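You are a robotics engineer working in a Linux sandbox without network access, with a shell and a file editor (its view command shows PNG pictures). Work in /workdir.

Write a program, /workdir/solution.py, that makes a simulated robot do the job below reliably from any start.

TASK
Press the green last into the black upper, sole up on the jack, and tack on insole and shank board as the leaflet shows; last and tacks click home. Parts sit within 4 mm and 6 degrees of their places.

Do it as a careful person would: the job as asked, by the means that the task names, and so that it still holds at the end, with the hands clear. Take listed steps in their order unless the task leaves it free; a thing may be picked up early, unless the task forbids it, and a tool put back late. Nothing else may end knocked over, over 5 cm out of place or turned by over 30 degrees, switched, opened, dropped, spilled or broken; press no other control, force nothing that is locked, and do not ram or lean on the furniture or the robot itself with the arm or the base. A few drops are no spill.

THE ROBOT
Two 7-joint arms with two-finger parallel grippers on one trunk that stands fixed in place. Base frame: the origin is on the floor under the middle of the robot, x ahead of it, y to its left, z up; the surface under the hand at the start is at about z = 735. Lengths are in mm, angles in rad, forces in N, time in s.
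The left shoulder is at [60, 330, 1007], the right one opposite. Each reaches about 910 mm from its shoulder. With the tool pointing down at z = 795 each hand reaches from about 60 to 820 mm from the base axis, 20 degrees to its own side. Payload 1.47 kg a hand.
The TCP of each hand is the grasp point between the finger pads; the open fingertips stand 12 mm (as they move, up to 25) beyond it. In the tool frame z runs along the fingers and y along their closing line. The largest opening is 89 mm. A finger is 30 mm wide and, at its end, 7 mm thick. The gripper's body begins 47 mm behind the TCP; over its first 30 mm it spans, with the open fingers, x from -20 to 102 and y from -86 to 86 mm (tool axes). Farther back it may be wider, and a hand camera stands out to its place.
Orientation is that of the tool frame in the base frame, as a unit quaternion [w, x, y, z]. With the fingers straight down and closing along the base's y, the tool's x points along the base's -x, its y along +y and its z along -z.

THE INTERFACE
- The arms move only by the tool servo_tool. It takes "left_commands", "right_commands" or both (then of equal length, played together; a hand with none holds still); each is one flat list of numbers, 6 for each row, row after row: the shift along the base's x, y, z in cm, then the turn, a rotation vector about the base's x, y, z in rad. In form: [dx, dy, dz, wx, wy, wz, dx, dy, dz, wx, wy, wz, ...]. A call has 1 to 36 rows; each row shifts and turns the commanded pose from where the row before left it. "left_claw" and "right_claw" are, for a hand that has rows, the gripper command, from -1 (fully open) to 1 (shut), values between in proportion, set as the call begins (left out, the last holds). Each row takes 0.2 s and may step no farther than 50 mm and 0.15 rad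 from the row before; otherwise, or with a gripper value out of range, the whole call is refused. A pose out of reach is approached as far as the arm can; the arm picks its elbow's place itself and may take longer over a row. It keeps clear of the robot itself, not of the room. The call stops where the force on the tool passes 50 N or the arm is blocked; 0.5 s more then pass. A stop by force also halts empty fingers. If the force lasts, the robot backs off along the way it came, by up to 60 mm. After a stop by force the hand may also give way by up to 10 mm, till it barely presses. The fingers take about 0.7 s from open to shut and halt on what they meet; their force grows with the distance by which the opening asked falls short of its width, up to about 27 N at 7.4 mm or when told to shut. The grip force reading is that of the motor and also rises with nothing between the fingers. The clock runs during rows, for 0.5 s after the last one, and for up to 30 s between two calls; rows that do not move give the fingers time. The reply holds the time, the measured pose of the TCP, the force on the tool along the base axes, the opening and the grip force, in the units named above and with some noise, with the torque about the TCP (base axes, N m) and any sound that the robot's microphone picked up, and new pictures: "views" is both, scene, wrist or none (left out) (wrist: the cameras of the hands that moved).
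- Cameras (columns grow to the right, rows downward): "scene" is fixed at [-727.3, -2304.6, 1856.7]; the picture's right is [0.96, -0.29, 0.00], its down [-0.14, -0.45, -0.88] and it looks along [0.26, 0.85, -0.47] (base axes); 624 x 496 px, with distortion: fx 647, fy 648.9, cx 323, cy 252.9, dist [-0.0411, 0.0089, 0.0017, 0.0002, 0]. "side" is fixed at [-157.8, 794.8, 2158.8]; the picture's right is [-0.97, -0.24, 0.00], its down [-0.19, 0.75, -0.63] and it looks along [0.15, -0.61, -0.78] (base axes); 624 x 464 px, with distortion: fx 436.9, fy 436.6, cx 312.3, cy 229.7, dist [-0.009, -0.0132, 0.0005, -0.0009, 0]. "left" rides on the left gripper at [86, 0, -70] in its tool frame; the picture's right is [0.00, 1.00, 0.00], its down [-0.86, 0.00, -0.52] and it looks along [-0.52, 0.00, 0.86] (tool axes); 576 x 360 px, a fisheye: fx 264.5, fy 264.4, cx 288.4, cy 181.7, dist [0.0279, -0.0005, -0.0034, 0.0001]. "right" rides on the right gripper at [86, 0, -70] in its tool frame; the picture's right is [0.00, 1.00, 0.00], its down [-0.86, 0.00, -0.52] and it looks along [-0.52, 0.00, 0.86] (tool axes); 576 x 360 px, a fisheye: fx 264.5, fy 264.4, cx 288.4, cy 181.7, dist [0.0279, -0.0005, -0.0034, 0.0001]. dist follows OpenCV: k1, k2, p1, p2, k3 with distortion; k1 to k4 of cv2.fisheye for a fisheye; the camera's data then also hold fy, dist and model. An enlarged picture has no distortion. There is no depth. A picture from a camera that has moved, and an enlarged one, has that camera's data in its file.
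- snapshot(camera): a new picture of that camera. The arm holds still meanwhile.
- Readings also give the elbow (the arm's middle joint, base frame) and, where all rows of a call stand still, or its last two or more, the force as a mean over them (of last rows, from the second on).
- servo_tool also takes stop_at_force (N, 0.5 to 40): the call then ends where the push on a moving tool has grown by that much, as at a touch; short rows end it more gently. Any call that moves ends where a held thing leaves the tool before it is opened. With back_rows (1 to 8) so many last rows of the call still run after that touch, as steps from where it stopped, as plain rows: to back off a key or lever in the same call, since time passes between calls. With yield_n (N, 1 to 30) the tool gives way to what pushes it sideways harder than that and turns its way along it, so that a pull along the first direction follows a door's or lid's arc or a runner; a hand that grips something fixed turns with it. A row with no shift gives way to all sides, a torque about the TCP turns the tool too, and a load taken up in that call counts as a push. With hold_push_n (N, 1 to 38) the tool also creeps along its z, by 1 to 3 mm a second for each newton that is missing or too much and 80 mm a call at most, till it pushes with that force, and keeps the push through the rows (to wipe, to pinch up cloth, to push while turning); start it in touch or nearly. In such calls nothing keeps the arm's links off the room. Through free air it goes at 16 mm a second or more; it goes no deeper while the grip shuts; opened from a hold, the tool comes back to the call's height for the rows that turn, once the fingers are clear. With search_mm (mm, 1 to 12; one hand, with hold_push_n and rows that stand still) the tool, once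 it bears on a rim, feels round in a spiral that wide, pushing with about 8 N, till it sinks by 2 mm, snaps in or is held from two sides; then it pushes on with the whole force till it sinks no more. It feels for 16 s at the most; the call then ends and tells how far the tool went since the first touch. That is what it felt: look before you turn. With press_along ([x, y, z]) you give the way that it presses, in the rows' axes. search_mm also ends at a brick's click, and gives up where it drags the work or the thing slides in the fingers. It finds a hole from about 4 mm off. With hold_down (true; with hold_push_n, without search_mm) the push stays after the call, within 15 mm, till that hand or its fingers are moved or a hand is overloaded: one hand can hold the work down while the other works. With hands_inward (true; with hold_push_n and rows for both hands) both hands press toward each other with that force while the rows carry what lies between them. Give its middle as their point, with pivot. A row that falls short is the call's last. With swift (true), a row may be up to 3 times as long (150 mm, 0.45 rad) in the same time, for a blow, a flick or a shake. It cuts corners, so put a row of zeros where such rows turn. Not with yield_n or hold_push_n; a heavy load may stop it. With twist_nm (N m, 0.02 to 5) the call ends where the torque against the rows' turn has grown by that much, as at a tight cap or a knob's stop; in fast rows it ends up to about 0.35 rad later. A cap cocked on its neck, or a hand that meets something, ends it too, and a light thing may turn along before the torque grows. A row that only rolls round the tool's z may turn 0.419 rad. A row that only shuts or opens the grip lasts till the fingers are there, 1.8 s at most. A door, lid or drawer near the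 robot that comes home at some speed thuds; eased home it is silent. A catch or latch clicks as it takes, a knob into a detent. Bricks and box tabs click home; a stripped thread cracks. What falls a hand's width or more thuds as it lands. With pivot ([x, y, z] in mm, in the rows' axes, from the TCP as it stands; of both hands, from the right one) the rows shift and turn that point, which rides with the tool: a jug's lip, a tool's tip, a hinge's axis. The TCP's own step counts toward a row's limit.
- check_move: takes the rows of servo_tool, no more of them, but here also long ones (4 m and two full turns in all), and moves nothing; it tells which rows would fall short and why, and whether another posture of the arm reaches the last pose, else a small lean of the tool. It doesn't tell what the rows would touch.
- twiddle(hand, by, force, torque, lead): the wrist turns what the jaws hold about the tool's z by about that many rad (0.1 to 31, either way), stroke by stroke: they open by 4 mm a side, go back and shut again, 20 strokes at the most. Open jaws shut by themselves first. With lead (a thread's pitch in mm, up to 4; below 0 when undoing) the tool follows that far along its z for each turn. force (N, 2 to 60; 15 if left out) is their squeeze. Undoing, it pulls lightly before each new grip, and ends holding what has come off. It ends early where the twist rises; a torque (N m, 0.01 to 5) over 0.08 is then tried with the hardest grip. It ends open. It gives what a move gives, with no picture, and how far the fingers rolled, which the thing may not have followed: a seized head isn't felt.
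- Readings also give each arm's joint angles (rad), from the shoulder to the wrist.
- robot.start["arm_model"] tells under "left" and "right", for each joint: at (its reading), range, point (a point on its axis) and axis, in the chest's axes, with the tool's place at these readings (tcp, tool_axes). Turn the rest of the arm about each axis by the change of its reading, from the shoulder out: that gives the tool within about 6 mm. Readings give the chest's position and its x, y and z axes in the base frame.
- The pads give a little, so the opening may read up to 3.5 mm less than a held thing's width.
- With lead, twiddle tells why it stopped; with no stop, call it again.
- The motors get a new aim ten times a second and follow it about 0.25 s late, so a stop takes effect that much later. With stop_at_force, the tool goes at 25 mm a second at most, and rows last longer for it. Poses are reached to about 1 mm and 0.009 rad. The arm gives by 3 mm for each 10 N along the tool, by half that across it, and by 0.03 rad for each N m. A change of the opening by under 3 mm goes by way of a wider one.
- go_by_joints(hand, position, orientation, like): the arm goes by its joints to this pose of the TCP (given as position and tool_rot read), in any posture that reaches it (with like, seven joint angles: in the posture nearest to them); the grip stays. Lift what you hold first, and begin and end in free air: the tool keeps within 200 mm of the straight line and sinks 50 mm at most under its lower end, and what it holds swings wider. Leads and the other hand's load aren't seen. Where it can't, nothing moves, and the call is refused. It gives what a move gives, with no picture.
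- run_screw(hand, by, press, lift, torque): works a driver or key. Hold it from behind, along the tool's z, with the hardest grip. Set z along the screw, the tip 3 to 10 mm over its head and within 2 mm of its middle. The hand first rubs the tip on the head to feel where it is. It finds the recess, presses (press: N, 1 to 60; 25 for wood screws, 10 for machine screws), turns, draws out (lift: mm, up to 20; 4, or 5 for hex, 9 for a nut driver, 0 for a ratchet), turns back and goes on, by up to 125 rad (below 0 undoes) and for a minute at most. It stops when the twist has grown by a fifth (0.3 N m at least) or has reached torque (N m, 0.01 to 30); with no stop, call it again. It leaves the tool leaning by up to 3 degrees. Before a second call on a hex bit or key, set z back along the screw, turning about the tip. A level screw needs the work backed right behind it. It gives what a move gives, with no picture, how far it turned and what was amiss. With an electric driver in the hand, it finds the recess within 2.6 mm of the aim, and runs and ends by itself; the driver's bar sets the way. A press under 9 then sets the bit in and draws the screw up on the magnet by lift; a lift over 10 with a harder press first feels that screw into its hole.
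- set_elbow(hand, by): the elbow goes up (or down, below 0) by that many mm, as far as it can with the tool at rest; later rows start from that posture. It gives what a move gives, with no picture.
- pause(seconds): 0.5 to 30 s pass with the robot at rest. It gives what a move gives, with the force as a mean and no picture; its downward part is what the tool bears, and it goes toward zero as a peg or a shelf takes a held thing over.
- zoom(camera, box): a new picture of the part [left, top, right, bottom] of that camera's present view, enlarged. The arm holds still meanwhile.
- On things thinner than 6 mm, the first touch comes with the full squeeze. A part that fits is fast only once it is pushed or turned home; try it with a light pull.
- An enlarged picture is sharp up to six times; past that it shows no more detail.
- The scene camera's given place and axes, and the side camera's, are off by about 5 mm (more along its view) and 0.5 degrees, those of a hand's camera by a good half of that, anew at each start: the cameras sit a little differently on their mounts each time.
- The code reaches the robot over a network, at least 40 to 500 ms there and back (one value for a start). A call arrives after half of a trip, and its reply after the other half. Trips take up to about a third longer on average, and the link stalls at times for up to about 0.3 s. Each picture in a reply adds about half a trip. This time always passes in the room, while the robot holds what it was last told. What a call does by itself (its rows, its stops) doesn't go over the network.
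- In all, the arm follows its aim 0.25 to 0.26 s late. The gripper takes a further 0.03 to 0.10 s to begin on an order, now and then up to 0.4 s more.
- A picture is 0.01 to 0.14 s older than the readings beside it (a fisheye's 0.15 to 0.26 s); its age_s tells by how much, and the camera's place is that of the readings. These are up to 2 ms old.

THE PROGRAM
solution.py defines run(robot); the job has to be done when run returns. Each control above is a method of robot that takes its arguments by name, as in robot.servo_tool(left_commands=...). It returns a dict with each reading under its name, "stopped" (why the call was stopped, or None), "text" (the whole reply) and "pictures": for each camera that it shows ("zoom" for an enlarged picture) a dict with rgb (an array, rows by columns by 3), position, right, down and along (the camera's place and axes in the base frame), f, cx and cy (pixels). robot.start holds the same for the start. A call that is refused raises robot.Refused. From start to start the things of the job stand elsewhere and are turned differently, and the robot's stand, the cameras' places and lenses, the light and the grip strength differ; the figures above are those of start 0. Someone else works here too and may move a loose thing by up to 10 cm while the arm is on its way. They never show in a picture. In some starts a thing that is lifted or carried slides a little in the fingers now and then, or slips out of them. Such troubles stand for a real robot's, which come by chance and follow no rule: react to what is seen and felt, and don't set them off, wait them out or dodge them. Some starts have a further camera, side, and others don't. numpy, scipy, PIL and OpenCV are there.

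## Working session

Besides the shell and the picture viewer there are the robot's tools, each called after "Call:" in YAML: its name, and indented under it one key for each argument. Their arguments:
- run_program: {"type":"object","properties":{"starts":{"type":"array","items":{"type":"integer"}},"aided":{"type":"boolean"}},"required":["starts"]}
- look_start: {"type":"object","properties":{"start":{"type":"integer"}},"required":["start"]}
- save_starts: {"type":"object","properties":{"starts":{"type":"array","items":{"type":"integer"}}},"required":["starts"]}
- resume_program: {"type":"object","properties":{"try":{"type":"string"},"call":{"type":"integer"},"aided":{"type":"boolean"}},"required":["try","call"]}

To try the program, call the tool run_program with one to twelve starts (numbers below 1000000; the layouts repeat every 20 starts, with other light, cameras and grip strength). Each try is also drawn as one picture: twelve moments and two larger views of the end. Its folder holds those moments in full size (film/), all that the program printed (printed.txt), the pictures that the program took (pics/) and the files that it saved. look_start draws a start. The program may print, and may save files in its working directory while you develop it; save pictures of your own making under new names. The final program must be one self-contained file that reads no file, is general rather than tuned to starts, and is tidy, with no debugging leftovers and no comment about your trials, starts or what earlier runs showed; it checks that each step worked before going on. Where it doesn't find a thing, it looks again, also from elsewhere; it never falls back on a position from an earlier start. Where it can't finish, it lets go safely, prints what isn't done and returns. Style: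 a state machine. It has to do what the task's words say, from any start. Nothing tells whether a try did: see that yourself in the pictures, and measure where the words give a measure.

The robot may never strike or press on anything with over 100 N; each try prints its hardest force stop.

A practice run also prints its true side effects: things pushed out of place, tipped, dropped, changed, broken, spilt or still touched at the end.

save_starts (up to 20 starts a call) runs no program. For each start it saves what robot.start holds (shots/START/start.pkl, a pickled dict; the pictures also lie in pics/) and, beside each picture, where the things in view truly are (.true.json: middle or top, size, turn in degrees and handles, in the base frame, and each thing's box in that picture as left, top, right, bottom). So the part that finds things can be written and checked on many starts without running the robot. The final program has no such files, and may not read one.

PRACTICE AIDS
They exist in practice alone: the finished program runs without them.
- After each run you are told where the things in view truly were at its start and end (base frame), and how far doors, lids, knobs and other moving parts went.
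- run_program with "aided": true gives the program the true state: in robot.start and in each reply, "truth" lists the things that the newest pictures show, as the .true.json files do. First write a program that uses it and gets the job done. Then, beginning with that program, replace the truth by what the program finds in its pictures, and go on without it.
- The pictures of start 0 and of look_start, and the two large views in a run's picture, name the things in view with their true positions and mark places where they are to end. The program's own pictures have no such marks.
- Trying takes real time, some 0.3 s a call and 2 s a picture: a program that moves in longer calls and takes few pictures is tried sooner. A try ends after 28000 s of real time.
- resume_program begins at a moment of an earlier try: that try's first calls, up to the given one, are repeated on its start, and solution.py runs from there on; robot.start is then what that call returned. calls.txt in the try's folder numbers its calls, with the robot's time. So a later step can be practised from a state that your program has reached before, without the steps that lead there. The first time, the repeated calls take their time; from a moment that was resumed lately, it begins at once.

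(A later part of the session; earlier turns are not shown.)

```bash
cd /workdir; cat src/30_arm.py src/35_cell.py src/38_grips.py src/25_hand.py
```

```text
# ---------------------------------------------------------------- the arms


class Trouble(Exception):
    """A step did not go as it should; the state machine decides what to do about it."""


class Refusal(Trouble):
    """The robot would not make a move."""


class Arm:
    REST = np.array([0, 0, 0, 1.5, 0, 1.2, 0])

    def __init__(self, cell, name):
        self.cell, self.name = cell, name
        start = cell.robot.start
        model = start["arm_model"][name]
        chest = Pose(start["chest position"], np.transpose(start["chest axes"]))
        self.zero, (self.low, self.high) = np.array(model["at"]), np.transpose(model["range"])
        self.pivots, self.axes = chest @ model["point"], unit(np.array(model["axis"]) @ chest.R.T)
        self.tool = chest @ Pose(model["tcp"], Rotation.from_matrix(np.transpose(model["tool_axes"])).as_matrix())
        self.cross = np.array([np.cross(np.eye(3), a) for a in self.axes])
        self.side = 1 if name == "left" else -1
        self.lens = start["pictures"].get(name)
        self.mount = Pose()
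        self.grip, self.asked = None, OPEN

    def reading(self, key):
        return np.array(self.cell.reply[f"{self.name}_{key}"], float)

    @property
    def pose(self):
        return Pose(self.reading("position"), Rotation.from_quat(np.roll(self.reading("tool_rot"), -1)).as_matrix())

    @property
    def joints(self):
        return self.reading("joint angles")

    @property
    def gap(self):
        return float(self.reading("finger_gap"))

    @property
    def other(self):
        return self.cell.left if self is self.cell.right else self.cell.right

    # -- kinematics

    def forward(self, joints):
        by = (joints - self.zero)[:, None, None]
        turns = np.eye(3) + np.sin(by) * self.cross + (1 - np.cos(by)) * self.cross @ self.cross
        R, t, pivots, axes = np.eye(3), np.zeros(3), np.zeros((7, 3)), np.zeros((7, 3))
        for i in range(7):
            pivots[i], axes[i] = R @ self.pivots[i] + t, R @ self.axes[i]
            R = R @ turns[i]
            t = pivots[i] - R @ self.pivots[i]
        return Pose(R @ self.tool.p + t, R @ self.tool.R), pivots, axes

    def inverse(self, goal, joints, settle=0):
        """Joint angles for a pose, found from the given ones; for some steps they are drawn toward a tidy posture."""
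        for step in range(settle + 20):
            pose, pivots, axes = self.forward(joints)
            miss = np.r_[(goal.p - pose.p) / 300, rotvec(goal.R @ pose.R.T)]
            if step >= settle and np.abs(miss).max() < 2e-3:
                return joints
            J = np.vstack([np.cross(axes, pose.p - pivots).T / 300, axes.T])
            inverse = J.T @ np.linalg.inv(J @ J.T + 1e-3 * np.eye(6))
            move = inverse @ miss
            if step < settle:
                pull = (self.REST - joints) * [0.3, 0.1, 0.5, 0, 0.15, 0.1, 0.1]
                move += pull - inverse @ J @ pull
            joints = np.clip(joints + move * min(1, 0.5 / np.abs(move).max()), self.low + 0.05, self.high - 0.05)
        return None

    def ease(self, joints):
        """How far (rad) a posture is from the joints' stops, a straight arm and a straight wrist."""
        return min((joints - self.low).min(), (self.high - joints).min(), joints[3] - 0.3, joints[5] - 0.15)

    def posture(self, goal):
        """An easy posture for the pose, elbow up, or None."""
        out = goal.p - 200 * goal.R[:, 2] - self.pivots[0]
        sign = self.axes[0][2]
        swing = np.arctan2(out[1], out[0])
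        level = turn(Z, -np.degrees(swing)) @ goal.R
        for roll in (0.0, 1.0):
            seed = self.REST + [sign * swing, 0, 0, 0.5, roll * sign * np.sign(level[1, 2]) * 1.4, 0, 0]
            tool = self.forward(seed)[0]
            about = rotvec(goal.R @ tool.R.T) @ self.forward(seed)[2][6]
            seed[6] = np.clip(about, -2.8, 2.8)
            joints = self.inverse(goal, seed, settle=14)
            if joints is not None and self.ease(joints) > 0.12:
                return joints
        return None

    def follow(self, poses, joints):
        """The postures along a line of poses, or None where the arm cannot follow it with ease."""
        path = []
        for pose in poses:
            joints = self.inverse(pose, joints)
            if joints is None or self.ease(joints) < 0.04:
                return None
            path.append(joints)
        return path

    # -- clearance

    def links(self, joints):
        """Balls (middles, radii) that stand for the arm from the shoulder to the gripper's body."""
        pose, pivots, _ = self.forward(joints)
        spine = [pivots[1], pivots[3], pivots[4], pivots[6], pose.p - 125 * pose.R[:, 2]]
        middles = np.concatenate([np.linspace(a, b, n) for a, b, n in zip(spine, spine[1:], (5, 8, 3, 2))])
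        return middles, np.r_[np.full(5, 70), np.linspace(70, 55, 8), np.full(3, 52), 48, 45]

    def clearance(self, joints):
        """The least distance from the arm, the hand and its load to the room and the other arm."""
        pose = self.forward(joints)[0]
        points = pose @ self.skin(3)
        middles, radii = self.links(joints)
        everything, size = np.vstack([points, middles]), np.r_[np.zeros(len(points)), radii]
        theirs, their_size = self.other.balls()
        apart = cdist(everything, theirs) - their_size - size[:, None]
        return float(min((self.cell.distance(everything) - size).min(), apart.min()))

    def skin(self, every):
        """Some of the points on the hand and on what it holds, in the tool frame."""
        points = hand_points(int(self.gap))[::every]
        return np.vstack([points, self.grip.held @ self.grip.part.points]) if self.grip else points

    def balls(self):
        middles, radii = self.links(self.joints)
        points = self.pose @ self.skin(4)[::3]
        return np.vstack([middles, points]), np.r_[radii, np.full(len(points), 8.0)]

    # -- motion

    def line(self, goal, start=None, step=40.0, swing=0.13):
        start = start or self.pose
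        shift, about = goal.p - start.p, rotvec(goal.R @ start.R.T)
        count = int(np.ceil(max(np.linalg.norm(shift) / step, np.linalg.norm(about) / swing, 1)))
        shares = np.arange(1, count + 1) / count
        if count > 3:
            shares = np.cumsum(np.r_[0.3, 0.7, np.ones(count - 2), 0.7, 0.3]) / count
        return [start.nudged(s * np.r_[shift, about]) for s in shares]

    def play(self, poses, **options):
        """Sends the poses as rows. Returns why the arm was stopped, or None."""
        rows = [np.r_[(b.p - a.p) / 10, rotvec(b.R @ a.R.T)] for a, b in zip([self.pose] + poses, poses)]
        for i in range(0, len(rows), 36):
            reply = self.cell.call("servo_tool", **{f"{self.name}_commands": np.ravel(rows[i:i + 36]).tolist()}, **options)
            if reply["stopped"]:
                return reply["stopped"]
        return None

    def glide(self, goal, step=40.0, swing=0.13):
        """A straight move through free air."""
        stopped = self.play(self.line(goal, step=step, swing=swing))
        if stopped or self.pose.off(goal)[0] > 8:
            raise Trouble(f"the {self.name} arm did not get where it should ({stopped})")

    def feel(self, goal, force, step=5.0):
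        """A slow straight move that ends at a touch. Returns whether it did."""
        stopped = self.play(self.line(goal, step=step), stop_at_force=force)
        if self.grip and not self.holds():
            raise Trouble(f"the {self.grip.part.name} has left the {self.name} hand")
        if not stopped and self.pose.off(goal)[0] > 3:  # it still pushes, with too little force for a stop
            self.play([self.pose.shifted(self.pose.p - goal.p)])
            return True
        return stopped is not None

    def trim(self, goal):
        """Takes out the millimetre by which a move falls short."""
        if max(self.pose.off(goal)) > 3:
            self.glide(goal, step=8, swing=0.04)
        for _ in range(3):
            far, turned = self.pose.off(goal)
            if far < 0.55 and turned < 0.4:
                break
            self.play([self.pose.nudged(0.6 * np.r_[goal.p - self.pose.p, rotvec(goal.R @ self.pose.R.T)])])

    def rise(self, by, step=20.0):
        self.glide(self.pose.shifted(by * Z), step=step)

    def claw(self, gap):
        """Opens or shuts the fingers to this gap; 0 is the full squeeze."""
        gap = min(float(gap), OPEN)
        if gap != self.asked:
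            self.asked = gap
            self.cell.call("servo_tool", **{f"{self.name}_commands": [0.0] * 6, f"{self.name}_claw": 1 - 2 * gap / OPEN})

    def holds(self):
        return self.gap > self.asked + 2.5

    def take(self, part, pose, gap, source=None):
        """Shuts the fingers on a part that has this pose."""
        self.claw(gap)
        if not self.holds():
            raise Trouble(f"the {self.name} hand did not get hold of the {part.name}")
        self.grip = Grip(part, self.pose.inv @ pose, source or pose)

    def release(self, gap):
        self.grip = None
        self.claw(gap)

    def set_down(self, lowest, gap):
        if self.feel(lowest, 2, step=4):
            self.rise(0.5)
        self.release(gap)
        self.rise(90)

    def withdraw(self):
        """Lets go and backs out along the fingers, if they may be close to something."""
        self.release(max(self.gap, self.asked) + 12)
        if self.clearance(self.joints) < 30:
            self.glide(self.pose @ Pose(-80 * Z), step=20)

    def press(self, goal):
        """Pushes toward the goal, harder each time, till something clicks home. Returns whether it did."""
        clicks = self.cell.clicks
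        for force in (5, 10, 16, 24):
            if not self.feel(goal, force, step=3 if force > 5 else 5) or self.cell.clicks > clicks:
                break
        return self.cell.clicks > clicks

    def route(self, goal, joints, margin):
        """Postures from here to the goal whose straight connections keep clear: direct, or by way of raised ones."""
        here = self.joints
        least = min(margin, self.clearance(here) - 1, self.clearance(joints) - 1)

        def free(a, b):
            count = int(np.abs(b - a).max() / 0.09) + 2
            floor = min(self.forward(a)[0].p[2], self.forward(b)[0].p[2]) - 45
            return all(self.forward(q)[0].p[2] > floor and self.clearance(q) > least for q in np.linspace(a, b, count))

        if free(here, joints):
            return [joints]
        home = self.posture(self.home)
        ups = [[self.inverse(p.shifted([-back, 0, rise]), q) for rise, back in ((60, 0), (130, 30), (200, 80))]
               for p, q in ((self.pose, here), (goal, joints))]
        outs = [here] + [q for q in ups[0] if q is not None and free(here, q)]
        ins = [joints] + [q for q in ups[1] if q is not None and free(q, joints)]
        for via in ([], [home]):
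            for a, b in itertools.product(outs, ins):
                chain = [a] + via + [b]
                if all(free(p, q) for p, q in zip(chain, chain[1:])):
                    return [q for q in chain if q is not here and q is not joints] + [joints]
        return None

    def travel(self, goal, joints=None, margin=20.0):
        """A long move, by the joints, that keeps clear of the room and the other arm."""
        joints = self.posture(goal) if joints is None else joints
        route = None if joints is None else self.route(goal, joints, margin)
        if route is None:
            raise Trouble(f"the {self.name} arm has no way to {np.round(goal.p)}")
        for q in route:
            self.leap(q, goal if q is joints else None)

    def leap(self, joints, pose=None, splits=2):
        """One move by the joints, or several shorter ones if the robot finds no way for it."""
        pose = pose or self.forward(joints)[0]
        try:
            reply = self.cell.call("go_by_joints", hand=self.name, position=pose.p.tolist(), like=joints.tolist(),
                                   orientation=np.roll(Rotation.from_matrix(pose.R).as_quat(), 1).tolist())
        except Refusal:
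            if not splits:
                raise
            self.leap((self.joints + joints) / 2, None, splits - 1)
            self.leap(joints, pose, splits - 1)
        else:
            if reply["stopped"] or self.pose.off(pose)[0] > 10:
                raise Trouble(f"the {self.name} arm was stopped on its way ({reply['stopped']})")

    def carry(self, goal):
        """A long move with a load: straight and smooth if that is free, else by the joints."""
        path = self.follow(self.line(goal), self.joints)
        if path and self.ease(path[-1]) > 0.12:
            room = [self.clearance(joints) for joints in [self.joints] + path]
            if min(room) > min(20.0, room[0] - 1, room[-1] - 1):
                return self.glide(goal, step=25.0, swing=0.1)
        return self.travel(goal)

    def reaches(self, goal, margin=-np.inf):
        """The posture for a pose, if the arm can take it up with this much room round it; else None."""
        joints = self.posture(goal)
        return joints if joints is not None and self.clearance(joints) > margin else None

    @property
    def home(self):
        return Pose([360, 1.15 * self.pivots[0][1], 1060], DOWNWARD)

    def park(self):
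        if self.pose.off(self.home)[0] > 20:
            self.travel(self.home)

    # -- the hand's camera

    def picture(self, target, radius):
        """An enlarged picture of a ball round the target."""
        if not self.cell.still:
            self.cell.call("pause", seconds=0.5)
        self.lens = self.lens or self.cell.call("snapshot", camera=self.name)["pictures"][self.name]
        whole = View(self.lens, self.pose @ CAMERA, self.mount)
        half = int(np.clip(radius * whole.scale(target), 24, 175))
        u, v = (int(c) for c in np.clip(whole.project(target), half, np.array(whole.rgb.shape[1::-1]) - half))
        reply = self.cell.call("zoom", camera=self.name, box=[u - half, v - half, u + half, v + half])
        hands = [self.pose @ solid for solid in in_the_way(self.gap)]
        hands += [self.other.pose @ solid for solid in hand_solids(self.other.gap)]
        return View(reply["pictures"]["zoom"], self.pose @ CAMERA, self.mount, hands)

    def aim(self, target, distance, directions, rolls=(0, 45, -45, 90, -90, 135, -135, 180)):
        """Brings the camera so far from the target, in the first of the directions that can be taken up.

        A direction is a tilt from straight above and the azimuth toward which it tilts. Returns whether it could.
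        """
        for (tilt, azimuth), roll in itertools.product(directions, rolls):
            R = turn(turn(Z, azimuth) @ Y, tilt) @ turn(Z, roll) @ DOWNWARD @ turn(Y, CAMERA_TILT)
            pose = Pose(target - R @ (CAMERA.p + distance * CAMERA.R[:, 2]), R)
            joints = self.reaches(pose, 22.0)
            if joints is not None and self.route(pose, joints, 20.0):
                with contextlib.suppress(Refusal):
                    self.travel(pose, joints)
                    return True
        return False

    def look(self, target, radius, distance, *choices):
        """One picture for each list of directions from which the camera can see the target; at least one."""
        views = [self.picture(target, radius) for directions in choices if self.aim(target, distance, directions)]
        if not views:
            raise Trouble(f"the {self.name} camera cannot get a view of {np.round(target)}")
        return views


class Cell:
    """The robot, its latest readings, and what is known of the room."""

    def __init__(self, robot):
        self.robot, self.reply = robot, dict(robot.start)
        self.clicks, self.still = 0, True
        self.left, self.right = Arm(self, "left"), Arm(self, "right")
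        self.arms = self.left, self.right
        self.blocks = {"mast": [Block(Pose(), (-145, -85), (-30, 30), (0, 1600))]}

    def call(self, control, **arguments):
        try:
            reply = getattr(self.robot, control)(**arguments)
        except self.robot.Refused as refusal:
            raise Refusal(f"{control} was refused: {refusal}") from refusal
        self.reply.update(reply)
        self.still = control in ("pause", "zoom", "snapshot")
        self.clicks += any("heard" in line and ("snap" in line or "click" in line) for line in reply["text"].splitlines())
        return reply

    def distance(self, points, without=()):
        blocks = [block for name, group in self.blocks.items() if name not in without for block in group]
        return np.min([block.distance(points) for block in blocks], axis=0)

    def nearer(self, point):
        """Both arms, the one on the point's side first."""
        return self.arms if point[1] > 60 else self.arms[::-1]


# ---------------------------------------------------------------- ways to get at a tack

Grip = collections.namedtuple("Grip", "part held source")  # the part's pose in the tool frame, and where it was taken
Way = collections.namedtuple("Way", "cost tool opening width ready")  # from a ready grip the tack can be driven


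def lying_grip(tack, floor, twist, lean, along, lift):
    """A grip on a lying tack: the tool's pose, the width between its pads, and how high their edge passes the head.

    The pads are twisted from the tack's length and lean onto one corner, which is lifted so far off the floor.
    The head's middle is so far along them.
    """
    R, reach = turn(Z, heading(-tack.R[:, 0]) + twist) @ turn(Y, lean) @ DOWNWARD, tip_reach(2 * FLANGE)
    middle = np.r_[(tack @ SPOOL.middle)[:2], floor + FLANGE]
    edge = FLANGE + (15 * abs(R[2, 0]) + along * R[2, 0] + lift - FLANGE) / -R[2, 2]
    tool = Pose(middle - R @ [along, 0, reach + edge - FLANGE], R)
    x, y, z = (tool.inv @ tack @ Tack.points).T
    y = np.r_[0, y[(np.abs(x) < 17) & (z < reach + 4)]]
    return tool @ Pose((y.max() + y.min()) / 2 * Y), np.ptp(y), edge


def tack_ways(tack, floor):
    """The grips on a tack that stands in its block or lies on a floor of this height. Ready ones come first."""
    if tack.R[2, 0] < -0.9:
        for yaw in (0, 45, -45, 90, -90):
            yield Way(abs(yaw) / 90, Pose(tack.p + (2.5 + tip_reach(2 * FLANGE)) * Z, turn(Z, yaw) @ DOWNWARD), 26, 12, True)
        return
    if abs(tack.R[2, 0]) < 0.17:
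        yield from (Way(0, lying_grip(tack, floor, 0, 0, -9.4, 0.5)[0], opening, 12, True) for opening in (25, 20))
    for twist, lean, along, lift in itertools.product(
            range(0, 360, 10), (0, -12, 12, -22, 22, -33), (0, 5, -5, 9, -9, 12.5, -12.5), (0.5, 2.5, 4.5, 6.5)):
        tool, width, edge = lying_grip(tack, floor, twist, lean, along, lift)
        askew = abs((twist + 90) % 180 - 90)
        cost = (np.interp(askew, (0, 30, 60, 90), (0, 2, 3, 2)) + abs(lean) / 30 + abs(along) / 30
                + np.interp(edge, (2.5, 5, 7), (0, 1.5, 5)) * np.interp(askew, (0, 90), (1, 0.3)))
        if edge < 7:
            yield from (Way(cost + (12 - spare) / 12, tool, width + spare, width, False) for spare in (12, 6))


def pin_down(held, azimuth):
    """The turn of the tool that points a held tack's pin down, with the hand's camera toward this azimuth."""
    R = frame(-Z, X) @ held.R.T
    return turn(Z, azimuth - heading(R @ (CAMERA.p - held.p))) @ R


# ---------------------------------------------------------------- the gripper

OPEN = 89.0
CAMERA_TILT = 31.15
CAMERA = Pose([86, 0, -69], turn(Y, -CAMERA_TILT) @ turn(Z, 90))


def box(x, y, z):
    return np.array(list(itertools.product(x, y, z)), float)


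def tip_reach(gap):
    """How far the fingertips stand beyond the TCP: the fingers swing forward on their links as they close."""
    return float(np.sqrt(55**2 - (gap / 2 - 9) ** 2) - 29.7)


def hand_solids(gap):
    """The gripper as boxes in the tool frame."""
    tip, half = tip_reach(gap), gap / 2
    solids = [box((-22, 22), (-52, 52), (-80, -47)), box((-40, 40), (-52, 52), (-150, -80))]
    for s in (1, -1):
        solids += [box((-15.5, 15.5), (s * half, s * (half + 7)), (tip - 40, tip)),
                   box((-10, 10), (s * half, s * (half + 13)), (tip - 42, tip - 8)),
                   box((-13, 13), (s * half, s * (half + 27)), (tip - 58, tip - 36)),
                   np.vstack([box((-13, 13), (s * half, s * (half + 36)), (tip - 50,)),
                              box((-13, 13), (s * 15, s * 62), (-80,))])]
    return solids + [box((-58, -30), (-20, 20), (-125, -72)), box((74, 108), (-16, 16), (-98, -60)),
                     np.vstack([box((74, 88), (-8, 8), (-86,)), box((25, 42), (-8, 8), (-125,))])]


def in_the_way(gap):
    """What the hand's own camera sees of it: the fingers and the front of the body."""
    return hand_solids(gap)[2:10] + [box((-20, 48), (-75, 75), (-47,))]


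def surface_points(solids, spacing=9.0):
    """Points along all lines between the corners of each solid."""
    points = []
    for corners in solids:
        for a, b in itertools.combinations(corners, 2):
            points.append(np.linspace(a, b, int(np.linalg.norm(b - a) / spacing) + 2))
    points = np.concatenate(points)
    return points[np.unique(np.round(points / 3), axis=0, return_index=True)[1]]


@functools.lru_cache(maxsize=None)
def hand_points(gap):
    return surface_points(hand_solids(gap))
```

```bash
cd /workdir; cat src/10_geometry.py; sed -n 1,400p src/20_shapes.py; cat src/21_sight.py
```

```text
"""Lasts a shoe: the upper goes sole up on the jack, the last into it, and insole and shank board are tacked on.

Everything is found with the two hand cameras. The work is a state machine, Job, at the end of the file.
"""

import collections
import contextlib
import enum
import functools
import itertools

import cv2
import numpy as np
from scipy import ndimage
from scipy.interpolate import PchipInterpolator
from scipy.spatial import cKDTree
from scipy.spatial.distance import cdist
from scipy.spatial.transform import Rotation

# ---------------------------------------------------------------- geometry (mm, base frame)

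X, Y, Z = np.eye(3)
DOWNWARD = np.diag([1.0, -1.0, -1.0])  # for a hand: fingers down, closing along y, the camera on the far side


def first(pair):
    return pair[0]


def unit(v):
    v = np.asarray(v, float)
    return v / np.maximum(np.linalg.norm(v, axis=-1, keepdims=True), 1e-12)


def spin(vector):
    return Rotation.from_rotvec(vector).as_matrix()


def turn(axis, degrees):
    return spin(np.radians(degrees) * unit(axis))


def rotvec(R):
    return Rotation.from_matrix(R).as_rotvec()


def angle(a, b):
    return float(np.degrees(np.arccos(np.clip(unit(a) @ unit(b), -1, 1))))


def heading(v):
    return float(np.degrees(np.arctan2(v[1], v[0])))


def frame(x, z):
    """The rotation with this z axis whose x axis is as near to x as can be."""
    z = unit(z)
    x = unit(x - z * (z @ x))
    return np.column_stack([x, np.cross(z, x), z])


class Pose:
    def __init__(self, p=(0, 0, 0), R=np.eye(3)):
        self.p, self.R = np.array(p, float), np.array(R, float)

    def __matmul__(self, other):
        if isinstance(other, Pose):
            return Pose(self @ other.p, self.R @ other.R)
        return np.asarray(other, float) @ self.R.T + self.p

    @property
    def inv(self):
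        return Pose(-self.R.T @ self.p, self.R.T)

    def shifted(self, by):
        return Pose(self.p + by, self.R)

    def nudged(self, step):
        """Shifted by step[:3] and turned about its origin by step[3:], in the base's axes."""
        return Pose(self.p + step[:3], spin(step[3:]) @ self.R)

    def off(self, other):
        """Distance (mm) and angle (degrees) to another pose."""
        return float(np.linalg.norm(self.p - other.p)), float(np.degrees(np.linalg.norm(rotvec(self.R @ other.R.T))))


class View:
    """A picture from a hand's camera. The mount is the correction to the place given for the camera."""

    def __init__(self, picture, given, mount, hands=()):
        self.rgb, self.hands = np.asarray(picture["rgb"]), list(hands)
        self.given, self.pose = given, given @ mount
        self.f = float(picture["f"])
        self.centre = np.array([picture["cx"], picture["cy"]], float)
        self.fisheye = np.array(picture["dist"], float) if picture.get("model") == "fisheye" else None
        self.tones = None

    def _bend(self, theta):
        return theta * (1 + sum(k * theta ** (2 * i + 2) for i, k in enumerate(self.fisheye)))

    def project(self, points, pose=None):
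        pose = pose or self.pose
        q = (np.asarray(points, float) - pose.p) @ pose.R
        if self.fisheye is None:
            return self.f * q[..., :2] / np.maximum(q[..., 2:], 1) + self.centre
        r = np.maximum(np.linalg.norm(q[..., :2], axis=-1, keepdims=True), 1e-9)
        return self.f * q[..., :2] / r * self._bend(np.minimum(np.arctan2(r, q[..., 2:]), 1.6)) + self.centre

    def rays(self, pixels):
        xy = (np.asarray(pixels, float) - self.centre) / self.f
        r = np.maximum(np.linalg.norm(xy, axis=-1, keepdims=True), 1e-9)
        if self.fisheye is not None:
            theta = r
            for _ in range(5):
                theta = theta * r / self._bend(theta)
            xy = xy / r * np.tan(np.minimum(theta, 1.5))
        return unit(np.concatenate([xy, np.ones_like(r)], -1)) @ self.pose.R.T

    def on_plane(self, pixels, point, normal=Z):
        d = self.rays(pixels)
        return self.pose.p + d * ((point - self.pose.p) @ normal / (d @ normal))[..., None]

    def scale(self, point):
        """Pixels to the millimetre at a point."""
        q = (np.asarray(point, float) - self.pose.p) @ self.pose.R
        return self.f / max(q[2] if self.fisheye is None else np.linalg.norm(q), 1)

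    def shows(self, pixels, margin=2):
        size = np.array(self.rgb.shape[1::-1])
        return np.all((pixels >= margin) & (pixels <= size - 1 - margin), axis=-1)


def sample(image, pixels):
    pixels = np.asarray(pixels, np.float32)
    return cv2.remap(image, pixels[..., 0], pixels[..., 1], cv2.INTER_LINEAR, borderMode=cv2.BORDER_REPLICATE)


def triangulate(views, pixels):
    M, b = np.zeros((3, 3)), np.zeros(3)
    for view, pixel in zip(views, pixels):
        d = view.rays(pixel)
        across = np.eye(3) - np.outer(d, d)
        M, b = M + across, b + across @ view.pose.p
    return np.linalg.solve(M, b)

# ---------------------------------------------------------------- shapes and how they are fitted to pictures


class Solid:
    """A shape given as rings of corners, one behind the other."""

    def __init__(self, corners):
        self.corners = corners
        step = np.roll(corners, -1, 1) - corners
        self.points = np.concatenate([corners + step * k / 3 for k in range(3)], 1).reshape(-1, 3)
        self.middle = (self.points.min(0) + self.points.max(0)) / 2

    def mask(self, view, pose):
        rings = np.clip(view.project(pose @ self.corners), -2000, 3000)
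        mask = np.zeros(view.rgb.shape[:2], np.uint8)
        for a, b in zip(rings, rings[1:]):
            fill(mask, np.concatenate([a, b]))
        return mask

    def outline(self, view, pose, mask):
        """The points on the silhouette (their numbers) and the outward normals in the picture."""
        contours = cv2.findContours(mask, cv2.RETR_EXTERNAL, cv2.CHAIN_APPROX_NONE)[0]
        edge = max(contours, key=len)[:, 0].astype(float) if contours else np.zeros((0, 2))
        normal = unit((np.roll(edge, -5, 0) - np.roll(edge, 5, 0))[:, ::-1] * [-1, 1])
        keep = view.shows(edge, 6) & (np.arange(len(edge)) % 5 == 0)
        edge, normal = edge[keep], normal[keep]
        pixels = view.project(pose @ self.points)
        near = cKDTree(pixels).query(edge, 5)[1]
        outmost = np.einsum("ikj,ij->ik", pixels[near], normal).argmax(1)
        return near[np.arange(len(near)), outmost], normal


def loft(table, ends):
    """A shoe-shaped solid: x to the toe, z from the sole to the ankle, origin in the middle of the sole.

    Each row of the table is a cross-section from heel to toe: its middle y, the z of its sole and top, and its half
    width at seven levels. The ends give the x of heel and toe at those levels.
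    """
    table, (back, front) = np.array(table, float), np.array(ends, float)
    at = np.linspace(0, 1, 3 * len(table) - 2)
    rows = PchipInterpolator(np.linspace(0, 1, len(table)), table)(at)
    x = back + (front - back) * (1 - np.cos(np.pi * at[:, None])) / 2
    sole, top, middle, half = rows[:, 1:2], rows[:, 2:3], rows[:, :1], rows[:, 3:]
    z = sole + 6 * (np.arange(7) > 0) + np.array([0, 0, 0.2, 0.45, 0.7, 0.9, 1]) * (top - sole - 6)
    left, right = (np.stack([x, middle + side * half, z], -1) for side in (1, -1))
    return Solid(np.concatenate([left, right[:, ::-1]], 1))


def lathe(stations, radii):
    """A solid that is round about x."""
    x = np.linspace(stations[0], stations[-1], 21)[:, None]
    radius, about = np.interp(x, stations, radii), np.linspace(0, 2 * np.pi, 20, endpoint=False)
    return Solid(np.stack([x + 0 * about, radius * np.cos(about), radius * np.sin(about)], -1))


def fill(mask, pixels):
    cv2.fillConvexPoly(mask, cv2.convexHull(np.round(pixels * 8).astype(np.int32)), 1, cv2.LINE_8, 3)


def disc(radius):
    size = 2 * max(1, int(round(radius))) + 1
    return cv2.getStructuringElement(cv2.MORPH_ELLIPSE, (size, size))


def tones(rgb):
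    """Brightness, and red and blue against green, all as logarithms."""
    log = np.log(cv2.GaussianBlur(rgb.astype(np.float32), (0, 0), 0.8) + 6)
    return np.dstack([log[..., 1], log[..., 0] - log[..., 1], log[..., 2] - log[..., 1]])


def likeness(view, mask, hidden, margin):
    """For each pixel, how much more its colour belongs to the inside of the mask than to its surroundings."""
    cells = np.clip((tones(view.rgb) - [1.7, -0.6, -0.6]) / [0.125, 0.0375, 0.0375], 0, 31).astype(int)
    cells = cells @ [1024, 32, 1]
    inside = cv2.erode(mask, disc(margin / 2)) > hidden
    around = cv2.dilate(mask, disc(margin + 14)) > cv2.dilate(mask, disc(margin / 2)) + hidden
    share = []
    for region in (inside, around):
        counts = np.bincount(cells[region], minlength=32**3).reshape(32, 32, 32) / max(region.sum(), 1)
        share.append(ndimage.gaussian_filter(counts, (1.0, 0.7, 0.7)).ravel())
    return ((share[0] + 1e-6) / (share[0] + share[1] + 6e-6)).astype(np.float32)[cells]


def find_edges(view, like, pixels, normal, reach):
    """Where, along each normal, the thing's colour ends; and how clearly."""
    steps = np.arange(-reach - 6, reach + 7)
    line = pixels[:, None] + normal[:, None] * steps[:, None]
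    total = np.cumsum(sample(like, line), 1)
    drop = (2 * total[:, 5:-6] - total[:, :-11] - total[:, 10:-1])[:, : 2 * reach + 2] / 5
    where = steps[5:-6][: 2 * reach + 2] + 0.5
    best = (drop * np.exp(-0.35 * (where / reach) ** 2)).argmax(1)
    rows = np.arange(len(best))
    fine = where[best][:, None] + np.arange(-3, 3.1, 0.5)
    colour = sample(view.rgb.astype(np.float32), pixels[:, None] + normal[:, None] * fine[..., None])
    slope = np.linalg.norm(colour[:, 2:] - colour[:, :-2], axis=-1) ** 3 + 1e-6
    return (slope * fine[:, 1:-1]).sum(1) / slope.sum(1), np.clip(drop[rows, best] * 2 - 0.3, 0, 1)


def hidden_by(view, solids):
    hidden = np.zeros(view.rgb.shape[:2], np.uint8)
    for corners in solids:
        if ((corners - view.pose.p) @ view.pose.R[:, 2]).min() > 5:
            fill(hidden, np.clip(view.project(corners), -2000, 3000))
    return hidden


def match_outline(shape, view, pose, hidden, reach_mm, like=None):
    """Pairs the silhouette's points with edges in the picture."""
    reach = int(max(3, reach_mm * view.scale(pose.p)))
    mask = shape.mask(view, pose)
    if like is None:
        like = likeness(view, mask, hidden, min(reach, 14))
    index, normal = shape.outline(view, pose, mask)
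    pixels = view.project(pose @ shape.points[index])
    keep = view.shows(pixels, 4)
    keep[keep] = hidden[pixels[keep, 1].astype(int), pixels[keep, 0].astype(int)] == 0
    index, normal, pixels = index[keep], normal[keep], pixels[keep]
    if len(index) == 0:
        return index, normal, pixels, np.zeros(0), like
    along, weight = find_edges(view, like, pixels, normal, reach)
    return index, normal, pixels + normal * along[:, None], weight, like


def fit_shape(shape, views, pose, leeway, reach=(12, 8, 5, 3, 2), solids=()):
    """Moves the pose till the silhouette lies on the edges in all views.

    The leeway says how far the pose is expected to move along and about the base's axes (mm, degrees).
    Returns the share of the visible silhouette that lies on an edge, and the pose.
    """
    leeway = np.array(leeway, float) * np.r_[np.ones(3), np.full(3, np.pi / 180)]
    hidden = [hidden_by(view, list(solids) + view.hands) for view in views]
    start, step, agree = pose, np.zeros(6), 0.0
    for reach_mm in reach:
        likes = [None] * len(views)
        for _ in range(2):
            matches = [match_outline(shape, v, pose, h, reach_mm, k) for v, h, k in zip(views, hidden, likes)]
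            likes = [m[4] for m in matches]
            weight = np.concatenate([m[3] for m in matches])
            if weight.sum() < 10:
                return 0.0, pose

            def misses(step):
                moved = start.nudged(step)
                return np.concatenate([
                    ((v.project(moved @ shape.points[i]) - edge) * normal).sum(1) / v.scale(moved.p)
                    for v, (i, normal, edge, _, _) in zip(views, matches)])

            for _ in range(4):
                miss = misses(step)
                J = np.column_stack([(misses(step + 1e-4 * e) - miss) / 1e-4 for e in np.eye(6)])
                w = 0.3 * weight / (1 + (miss / (0.1 + reach_mm / 3)) ** 2) ** 2
                step = step - np.linalg.solve(J.T * w @ J + np.diag(leeway**-2), J.T * w @ miss + step / leeway**2)
            pose = start.nudged(step)
            agree = float(np.mean((np.abs(misses(step)) < 0.75 * reach_mm) & (weight > 0.2)))
    return agree, pose


# ---------------------------------------------------------------- colours, patterns and holes

# The ranges of each paint's tones, counted from those of the bench's mat.
PAINTS = {
    "mat": ((-0.9, 0.5), (-0.05, 0.05), (-0.05, 0.05)),
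    "mat or its glow": ((-1.6, 0.5), (-0.07, 0.13), (-0.22, 0.06)),
    "green": ((-1.5, -0.25), (-0.03, 0.08), (-0.16, -0.04)),
    "black": ((-2.6, -0.65), (0.07, 0.2), (0.06, 0.165)),
    "dark": ((-4.0, -1.45), (-0.1, 0.25), (-0.12, 0.2)),
    "steel": ((-2.6, -0.45), (0.0, 0.14), (0.13, 0.27)),
    "white": ((-0.4, 0.9), (0.08, 0.22), (0.03, 0.2)),
    "red": ((-1.7, -0.4), (0.72, 1.1), (-0.14, 0.1)),
    "orange": ((-2.2, -0.1), (0.58, 1.0), (-0.95, -0.33)),
    "yellow": ((-1.6, 0.7), (0.1, 0.46), (-2.0, -0.55)),
}


def balanced(view):
    """The view's tones, counted from those of the mat in it, which takes out the exposure and the colour cast."""
    if view.tones is None:
        all_tones, usual = tones(view.rgb), np.array([5.0, -0.16, -0.09])
        mat = all_tones[np.all(np.abs(all_tones - usual) < [0.7, 0.1, 0.1], axis=-1)]
        if len(mat) > 0.02 * all_tones[..., 0].size:
            usual = np.median(mat[mat[:, 0] >= np.median(mat[:, 0])], axis=0)
        view.tones = all_tones - usual.astype(np.float32)
    return view.tones


def paint(view, *names):
    """For each pixel, from 0 to 1, whether it has one of these paints."""
    share = 0
    for name in names:
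        low, high = np.array(PAINTS[name], np.float32).T
        inside = np.minimum(balanced(view) - low, high - balanced(view)) / np.float32([0.2, 0.04, 0.04])
        share = share + np.clip(inside.min(-1) + 0.5, 0, 1)
    return np.minimum(share, 1)


def level_grid(middle, reach, grain):
    """A square of points on the level plane through the middle; x grows down its rows and y along them."""
    offsets = np.arange(-round(reach / grain), round(reach / grain) + 1) * grain
    return middle + offsets[:, None, None] * X + offsets[None, :, None] * Y


def lay(view, image, points):
    """What an image of the view's size holds at a grid of points, and which of these are in sight."""
    pixels = np.clip(view.project(points), -10, 5000)
    hidden = cv2.dilate(hidden_by(view, view.hands), disc(4))
    return sample(image, pixels), view.shows(pixels) & (sample(hidden, pixels) == 0)


class Pattern:
    """How a thing looks from above. Each layer has its paints, its height and the outlines that it fills."""

    def __init__(self, *layers):
        self.layers = layers
        self.reach = max(np.linalg.norm(o, axis=1).max() for _, _, outlines in layers for o in outlines) + 12

    @functools.lru_cache(maxsize=None)
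    def kernels(self, grain):
        half, kernels = int(self.reach / grain) + 1, []
        for _, _, outlines in self.layers:
            mask = np.zeros((4 * (2 * half + 1),) * 2, np.uint8)
            for outline in outlines:
                cv2.fillPoly(mask, [np.round((np.array(outline)[:, ::-1] / grain + half) * 4 + 1.5).astype(np.int32)], 1)
            ring = cv2.dilate(mask, disc(4 * max(8 / grain, 3))) - mask
            kernel = (mask / mask.sum() - ring / ring.sum()).astype(np.float32) * 8
            kernels.append(cv2.resize(kernel, (2 * half + 1,) * 2, interpolation=cv2.INTER_AREA))
        return kernels

    def best(self, view, near, span, grain, yaws):
        points = level_grid(near, span + self.reach, grain)
        plans = []
        for paints, height, _ in self.layers:
            image = cv2.GaussianBlur(paint(view, *paints), (0, 0), 0.1 + 0.4 * grain * view.scale(near))
            share, seen = lay(view, image, points + height * Z)
            plans.append(np.float32((2 * share - 1) * seen))
        allowed = np.linalg.norm(points - near, axis=-1) <= span
        found = -1.0, None
        for yaw in yaws:
            score = 0
            for plan, kernel in zip(plans, self.kernels(grain)):
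                turned = cv2.warpAffine(kernel, cv2.getRotationMatrix2D((len(kernel) // 2,) * 2, yaw, 1), kernel.shape)
                score = score + cv2.filter2D(plan, -1, turned, borderType=cv2.BORDER_CONSTANT) / len(plans)
            score = np.where(allowed, score, -1)
            if score.max() > found[0]:
                found = float(score.max()), Pose(points[np.unravel_index(score.argmax(), score.shape)], turn(Z, yaw))
        return found

    def search(self, view, near, span, yaw=0.0, swing=180.0):
        """The best match (0 to 1) and its pose, at the level of the point near and within span of it."""
        score, pose = self.best(view, near, span, 4.0, yaw + np.arange(-swing, swing + 1, 6.0))
        if score < 0.25:
            return score, pose
        return self.best(view, pose.p, 7, 1.0, heading(pose.R[:, 0]) + np.arange(-4, 4.1, 1.0))


def find_hole(view, point, leeway=3.0, radius=2.0):
    """The pixel of the middle of the hole that lies in a level face near the point, or None."""
    grain = radius / 6
    points = level_grid(point, leeway + 3.5 * radius, grain)
    pixels = view.project(points)
    patch = sample(cv2.GaussianBlur(view.rgb, (0, 0), max(0.5, 0.5 * grain * view.scale(point))), pixels)
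    contrast = np.linalg.norm(np.log((patch + 8.0) / (cv2.medianBlur(patch, 33) + 8.0)), axis=-1).astype(np.float32)
    away = np.hypot(*np.mgrid[-11:12, -11:12])
    inside, around = away < 5.5, (away > 8) & (away < 11)
    score = cv2.filter2D(np.minimum(contrast, 0.6), -1, inside / inside.sum() - around / around.sum())
    score[(np.linalg.norm(points - point, axis=-1) > leeway) | ~view.shows(pixels, 2 * radius * view.scale(point))] = 0
    if score.max() < 0.2:
        return None
    middle = points[np.unravel_index(score.argmax(), score.shape)]
    for _ in range(4):
        away = np.linalg.norm(points - middle, axis=-1) / radius
        level = max(np.percentile(contrast[away < 0.7], 20), 0.15)
        weight = np.clip(2 * contrast / level - 0.5, 0, 1) * (away < 1.6) + 1e-9
        middle = (points * weight[..., None]).sum((0, 1)) / weight.sum()
    return view.project(middle) if 0.55 < np.sqrt(weight.sum() / np.pi) / 6 < 1.45 else None


def solve(misses, leeway, slack):
    """The small step, within about the leeway, that makes the misses least; those far over the slack count little."""
    leeway, step = np.array(leeway, float), np.zeros(len(leeway))
    for wide in (30, 10, 5, 3, 2, 2, 2):
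        miss = misses(step)
        J = np.column_stack([(misses(step + 1e-5 * e) - miss) / 1e-5 for e in np.eye(len(step))])
        w = 1 / slack**2 / (1 + (miss / slack / wide) ** 2) ** 2
        step = step - np.linalg.solve(J.T * w @ J + np.diag(leeway**-2), J.T * w @ miss + step / leeway**2)
    return step


def hole_misses(sightings, pose, mount=None):
    """How far (mm) a part's holes are from where they were seen. A sighting is a view, a hole and its pixel."""
    return np.concatenate([(view.project(pose @ hole, mount and view.given @ mount) - pixel) / view.scale(pose.p)
                           for view, hole, pixel in sightings])


def sight_holes(views, pose, holes, leeway):
    found = [(view, hole, find_hole(view, pose @ hole, leeway)) for view in views for hole in holes]
    return [sighting for sighting in found if sighting[2] is not None]


def fit_holes(sightings, pose, rise=5.0, tilt=0.01):
    """The pose that fits the sighted holes, and the worst miss. It may rise (mm) and tilt (degrees) by about so much."""
    leeway = np.r_[10, 10, rise, np.radians([tilt, tilt, 10])]
    pose = pose.nudged(solve(lambda step: hole_misses(sightings, pose.nudged(step)), leeway, 0.25))
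    return pose, float(np.abs(hole_misses(sightings, pose)).max())


def fit_mount(sightings, poses):
    """The correction to a hand camera's given place, from the holes of level parts, and the usual miss."""
    def misses(step):
        mount, moves = Pose().nudged(step[:6]), step[6:].reshape(-1, 4)
        return np.concatenate([hole_misses(seen, pose.nudged(np.r_[move[:3], 0, 0, move[3]]), mount)
                               for seen, pose, move in zip(sightings, poses, moves)])

    step = solve(misses, [4, 4, 8, 0.01, 0.01, 0.01] + [15, 15, 0.5, 0.1] * len(poses), 0.25)
    return Pose().nudged(step[:6]), float(np.percentile(np.abs(misses(step)), 85))
```

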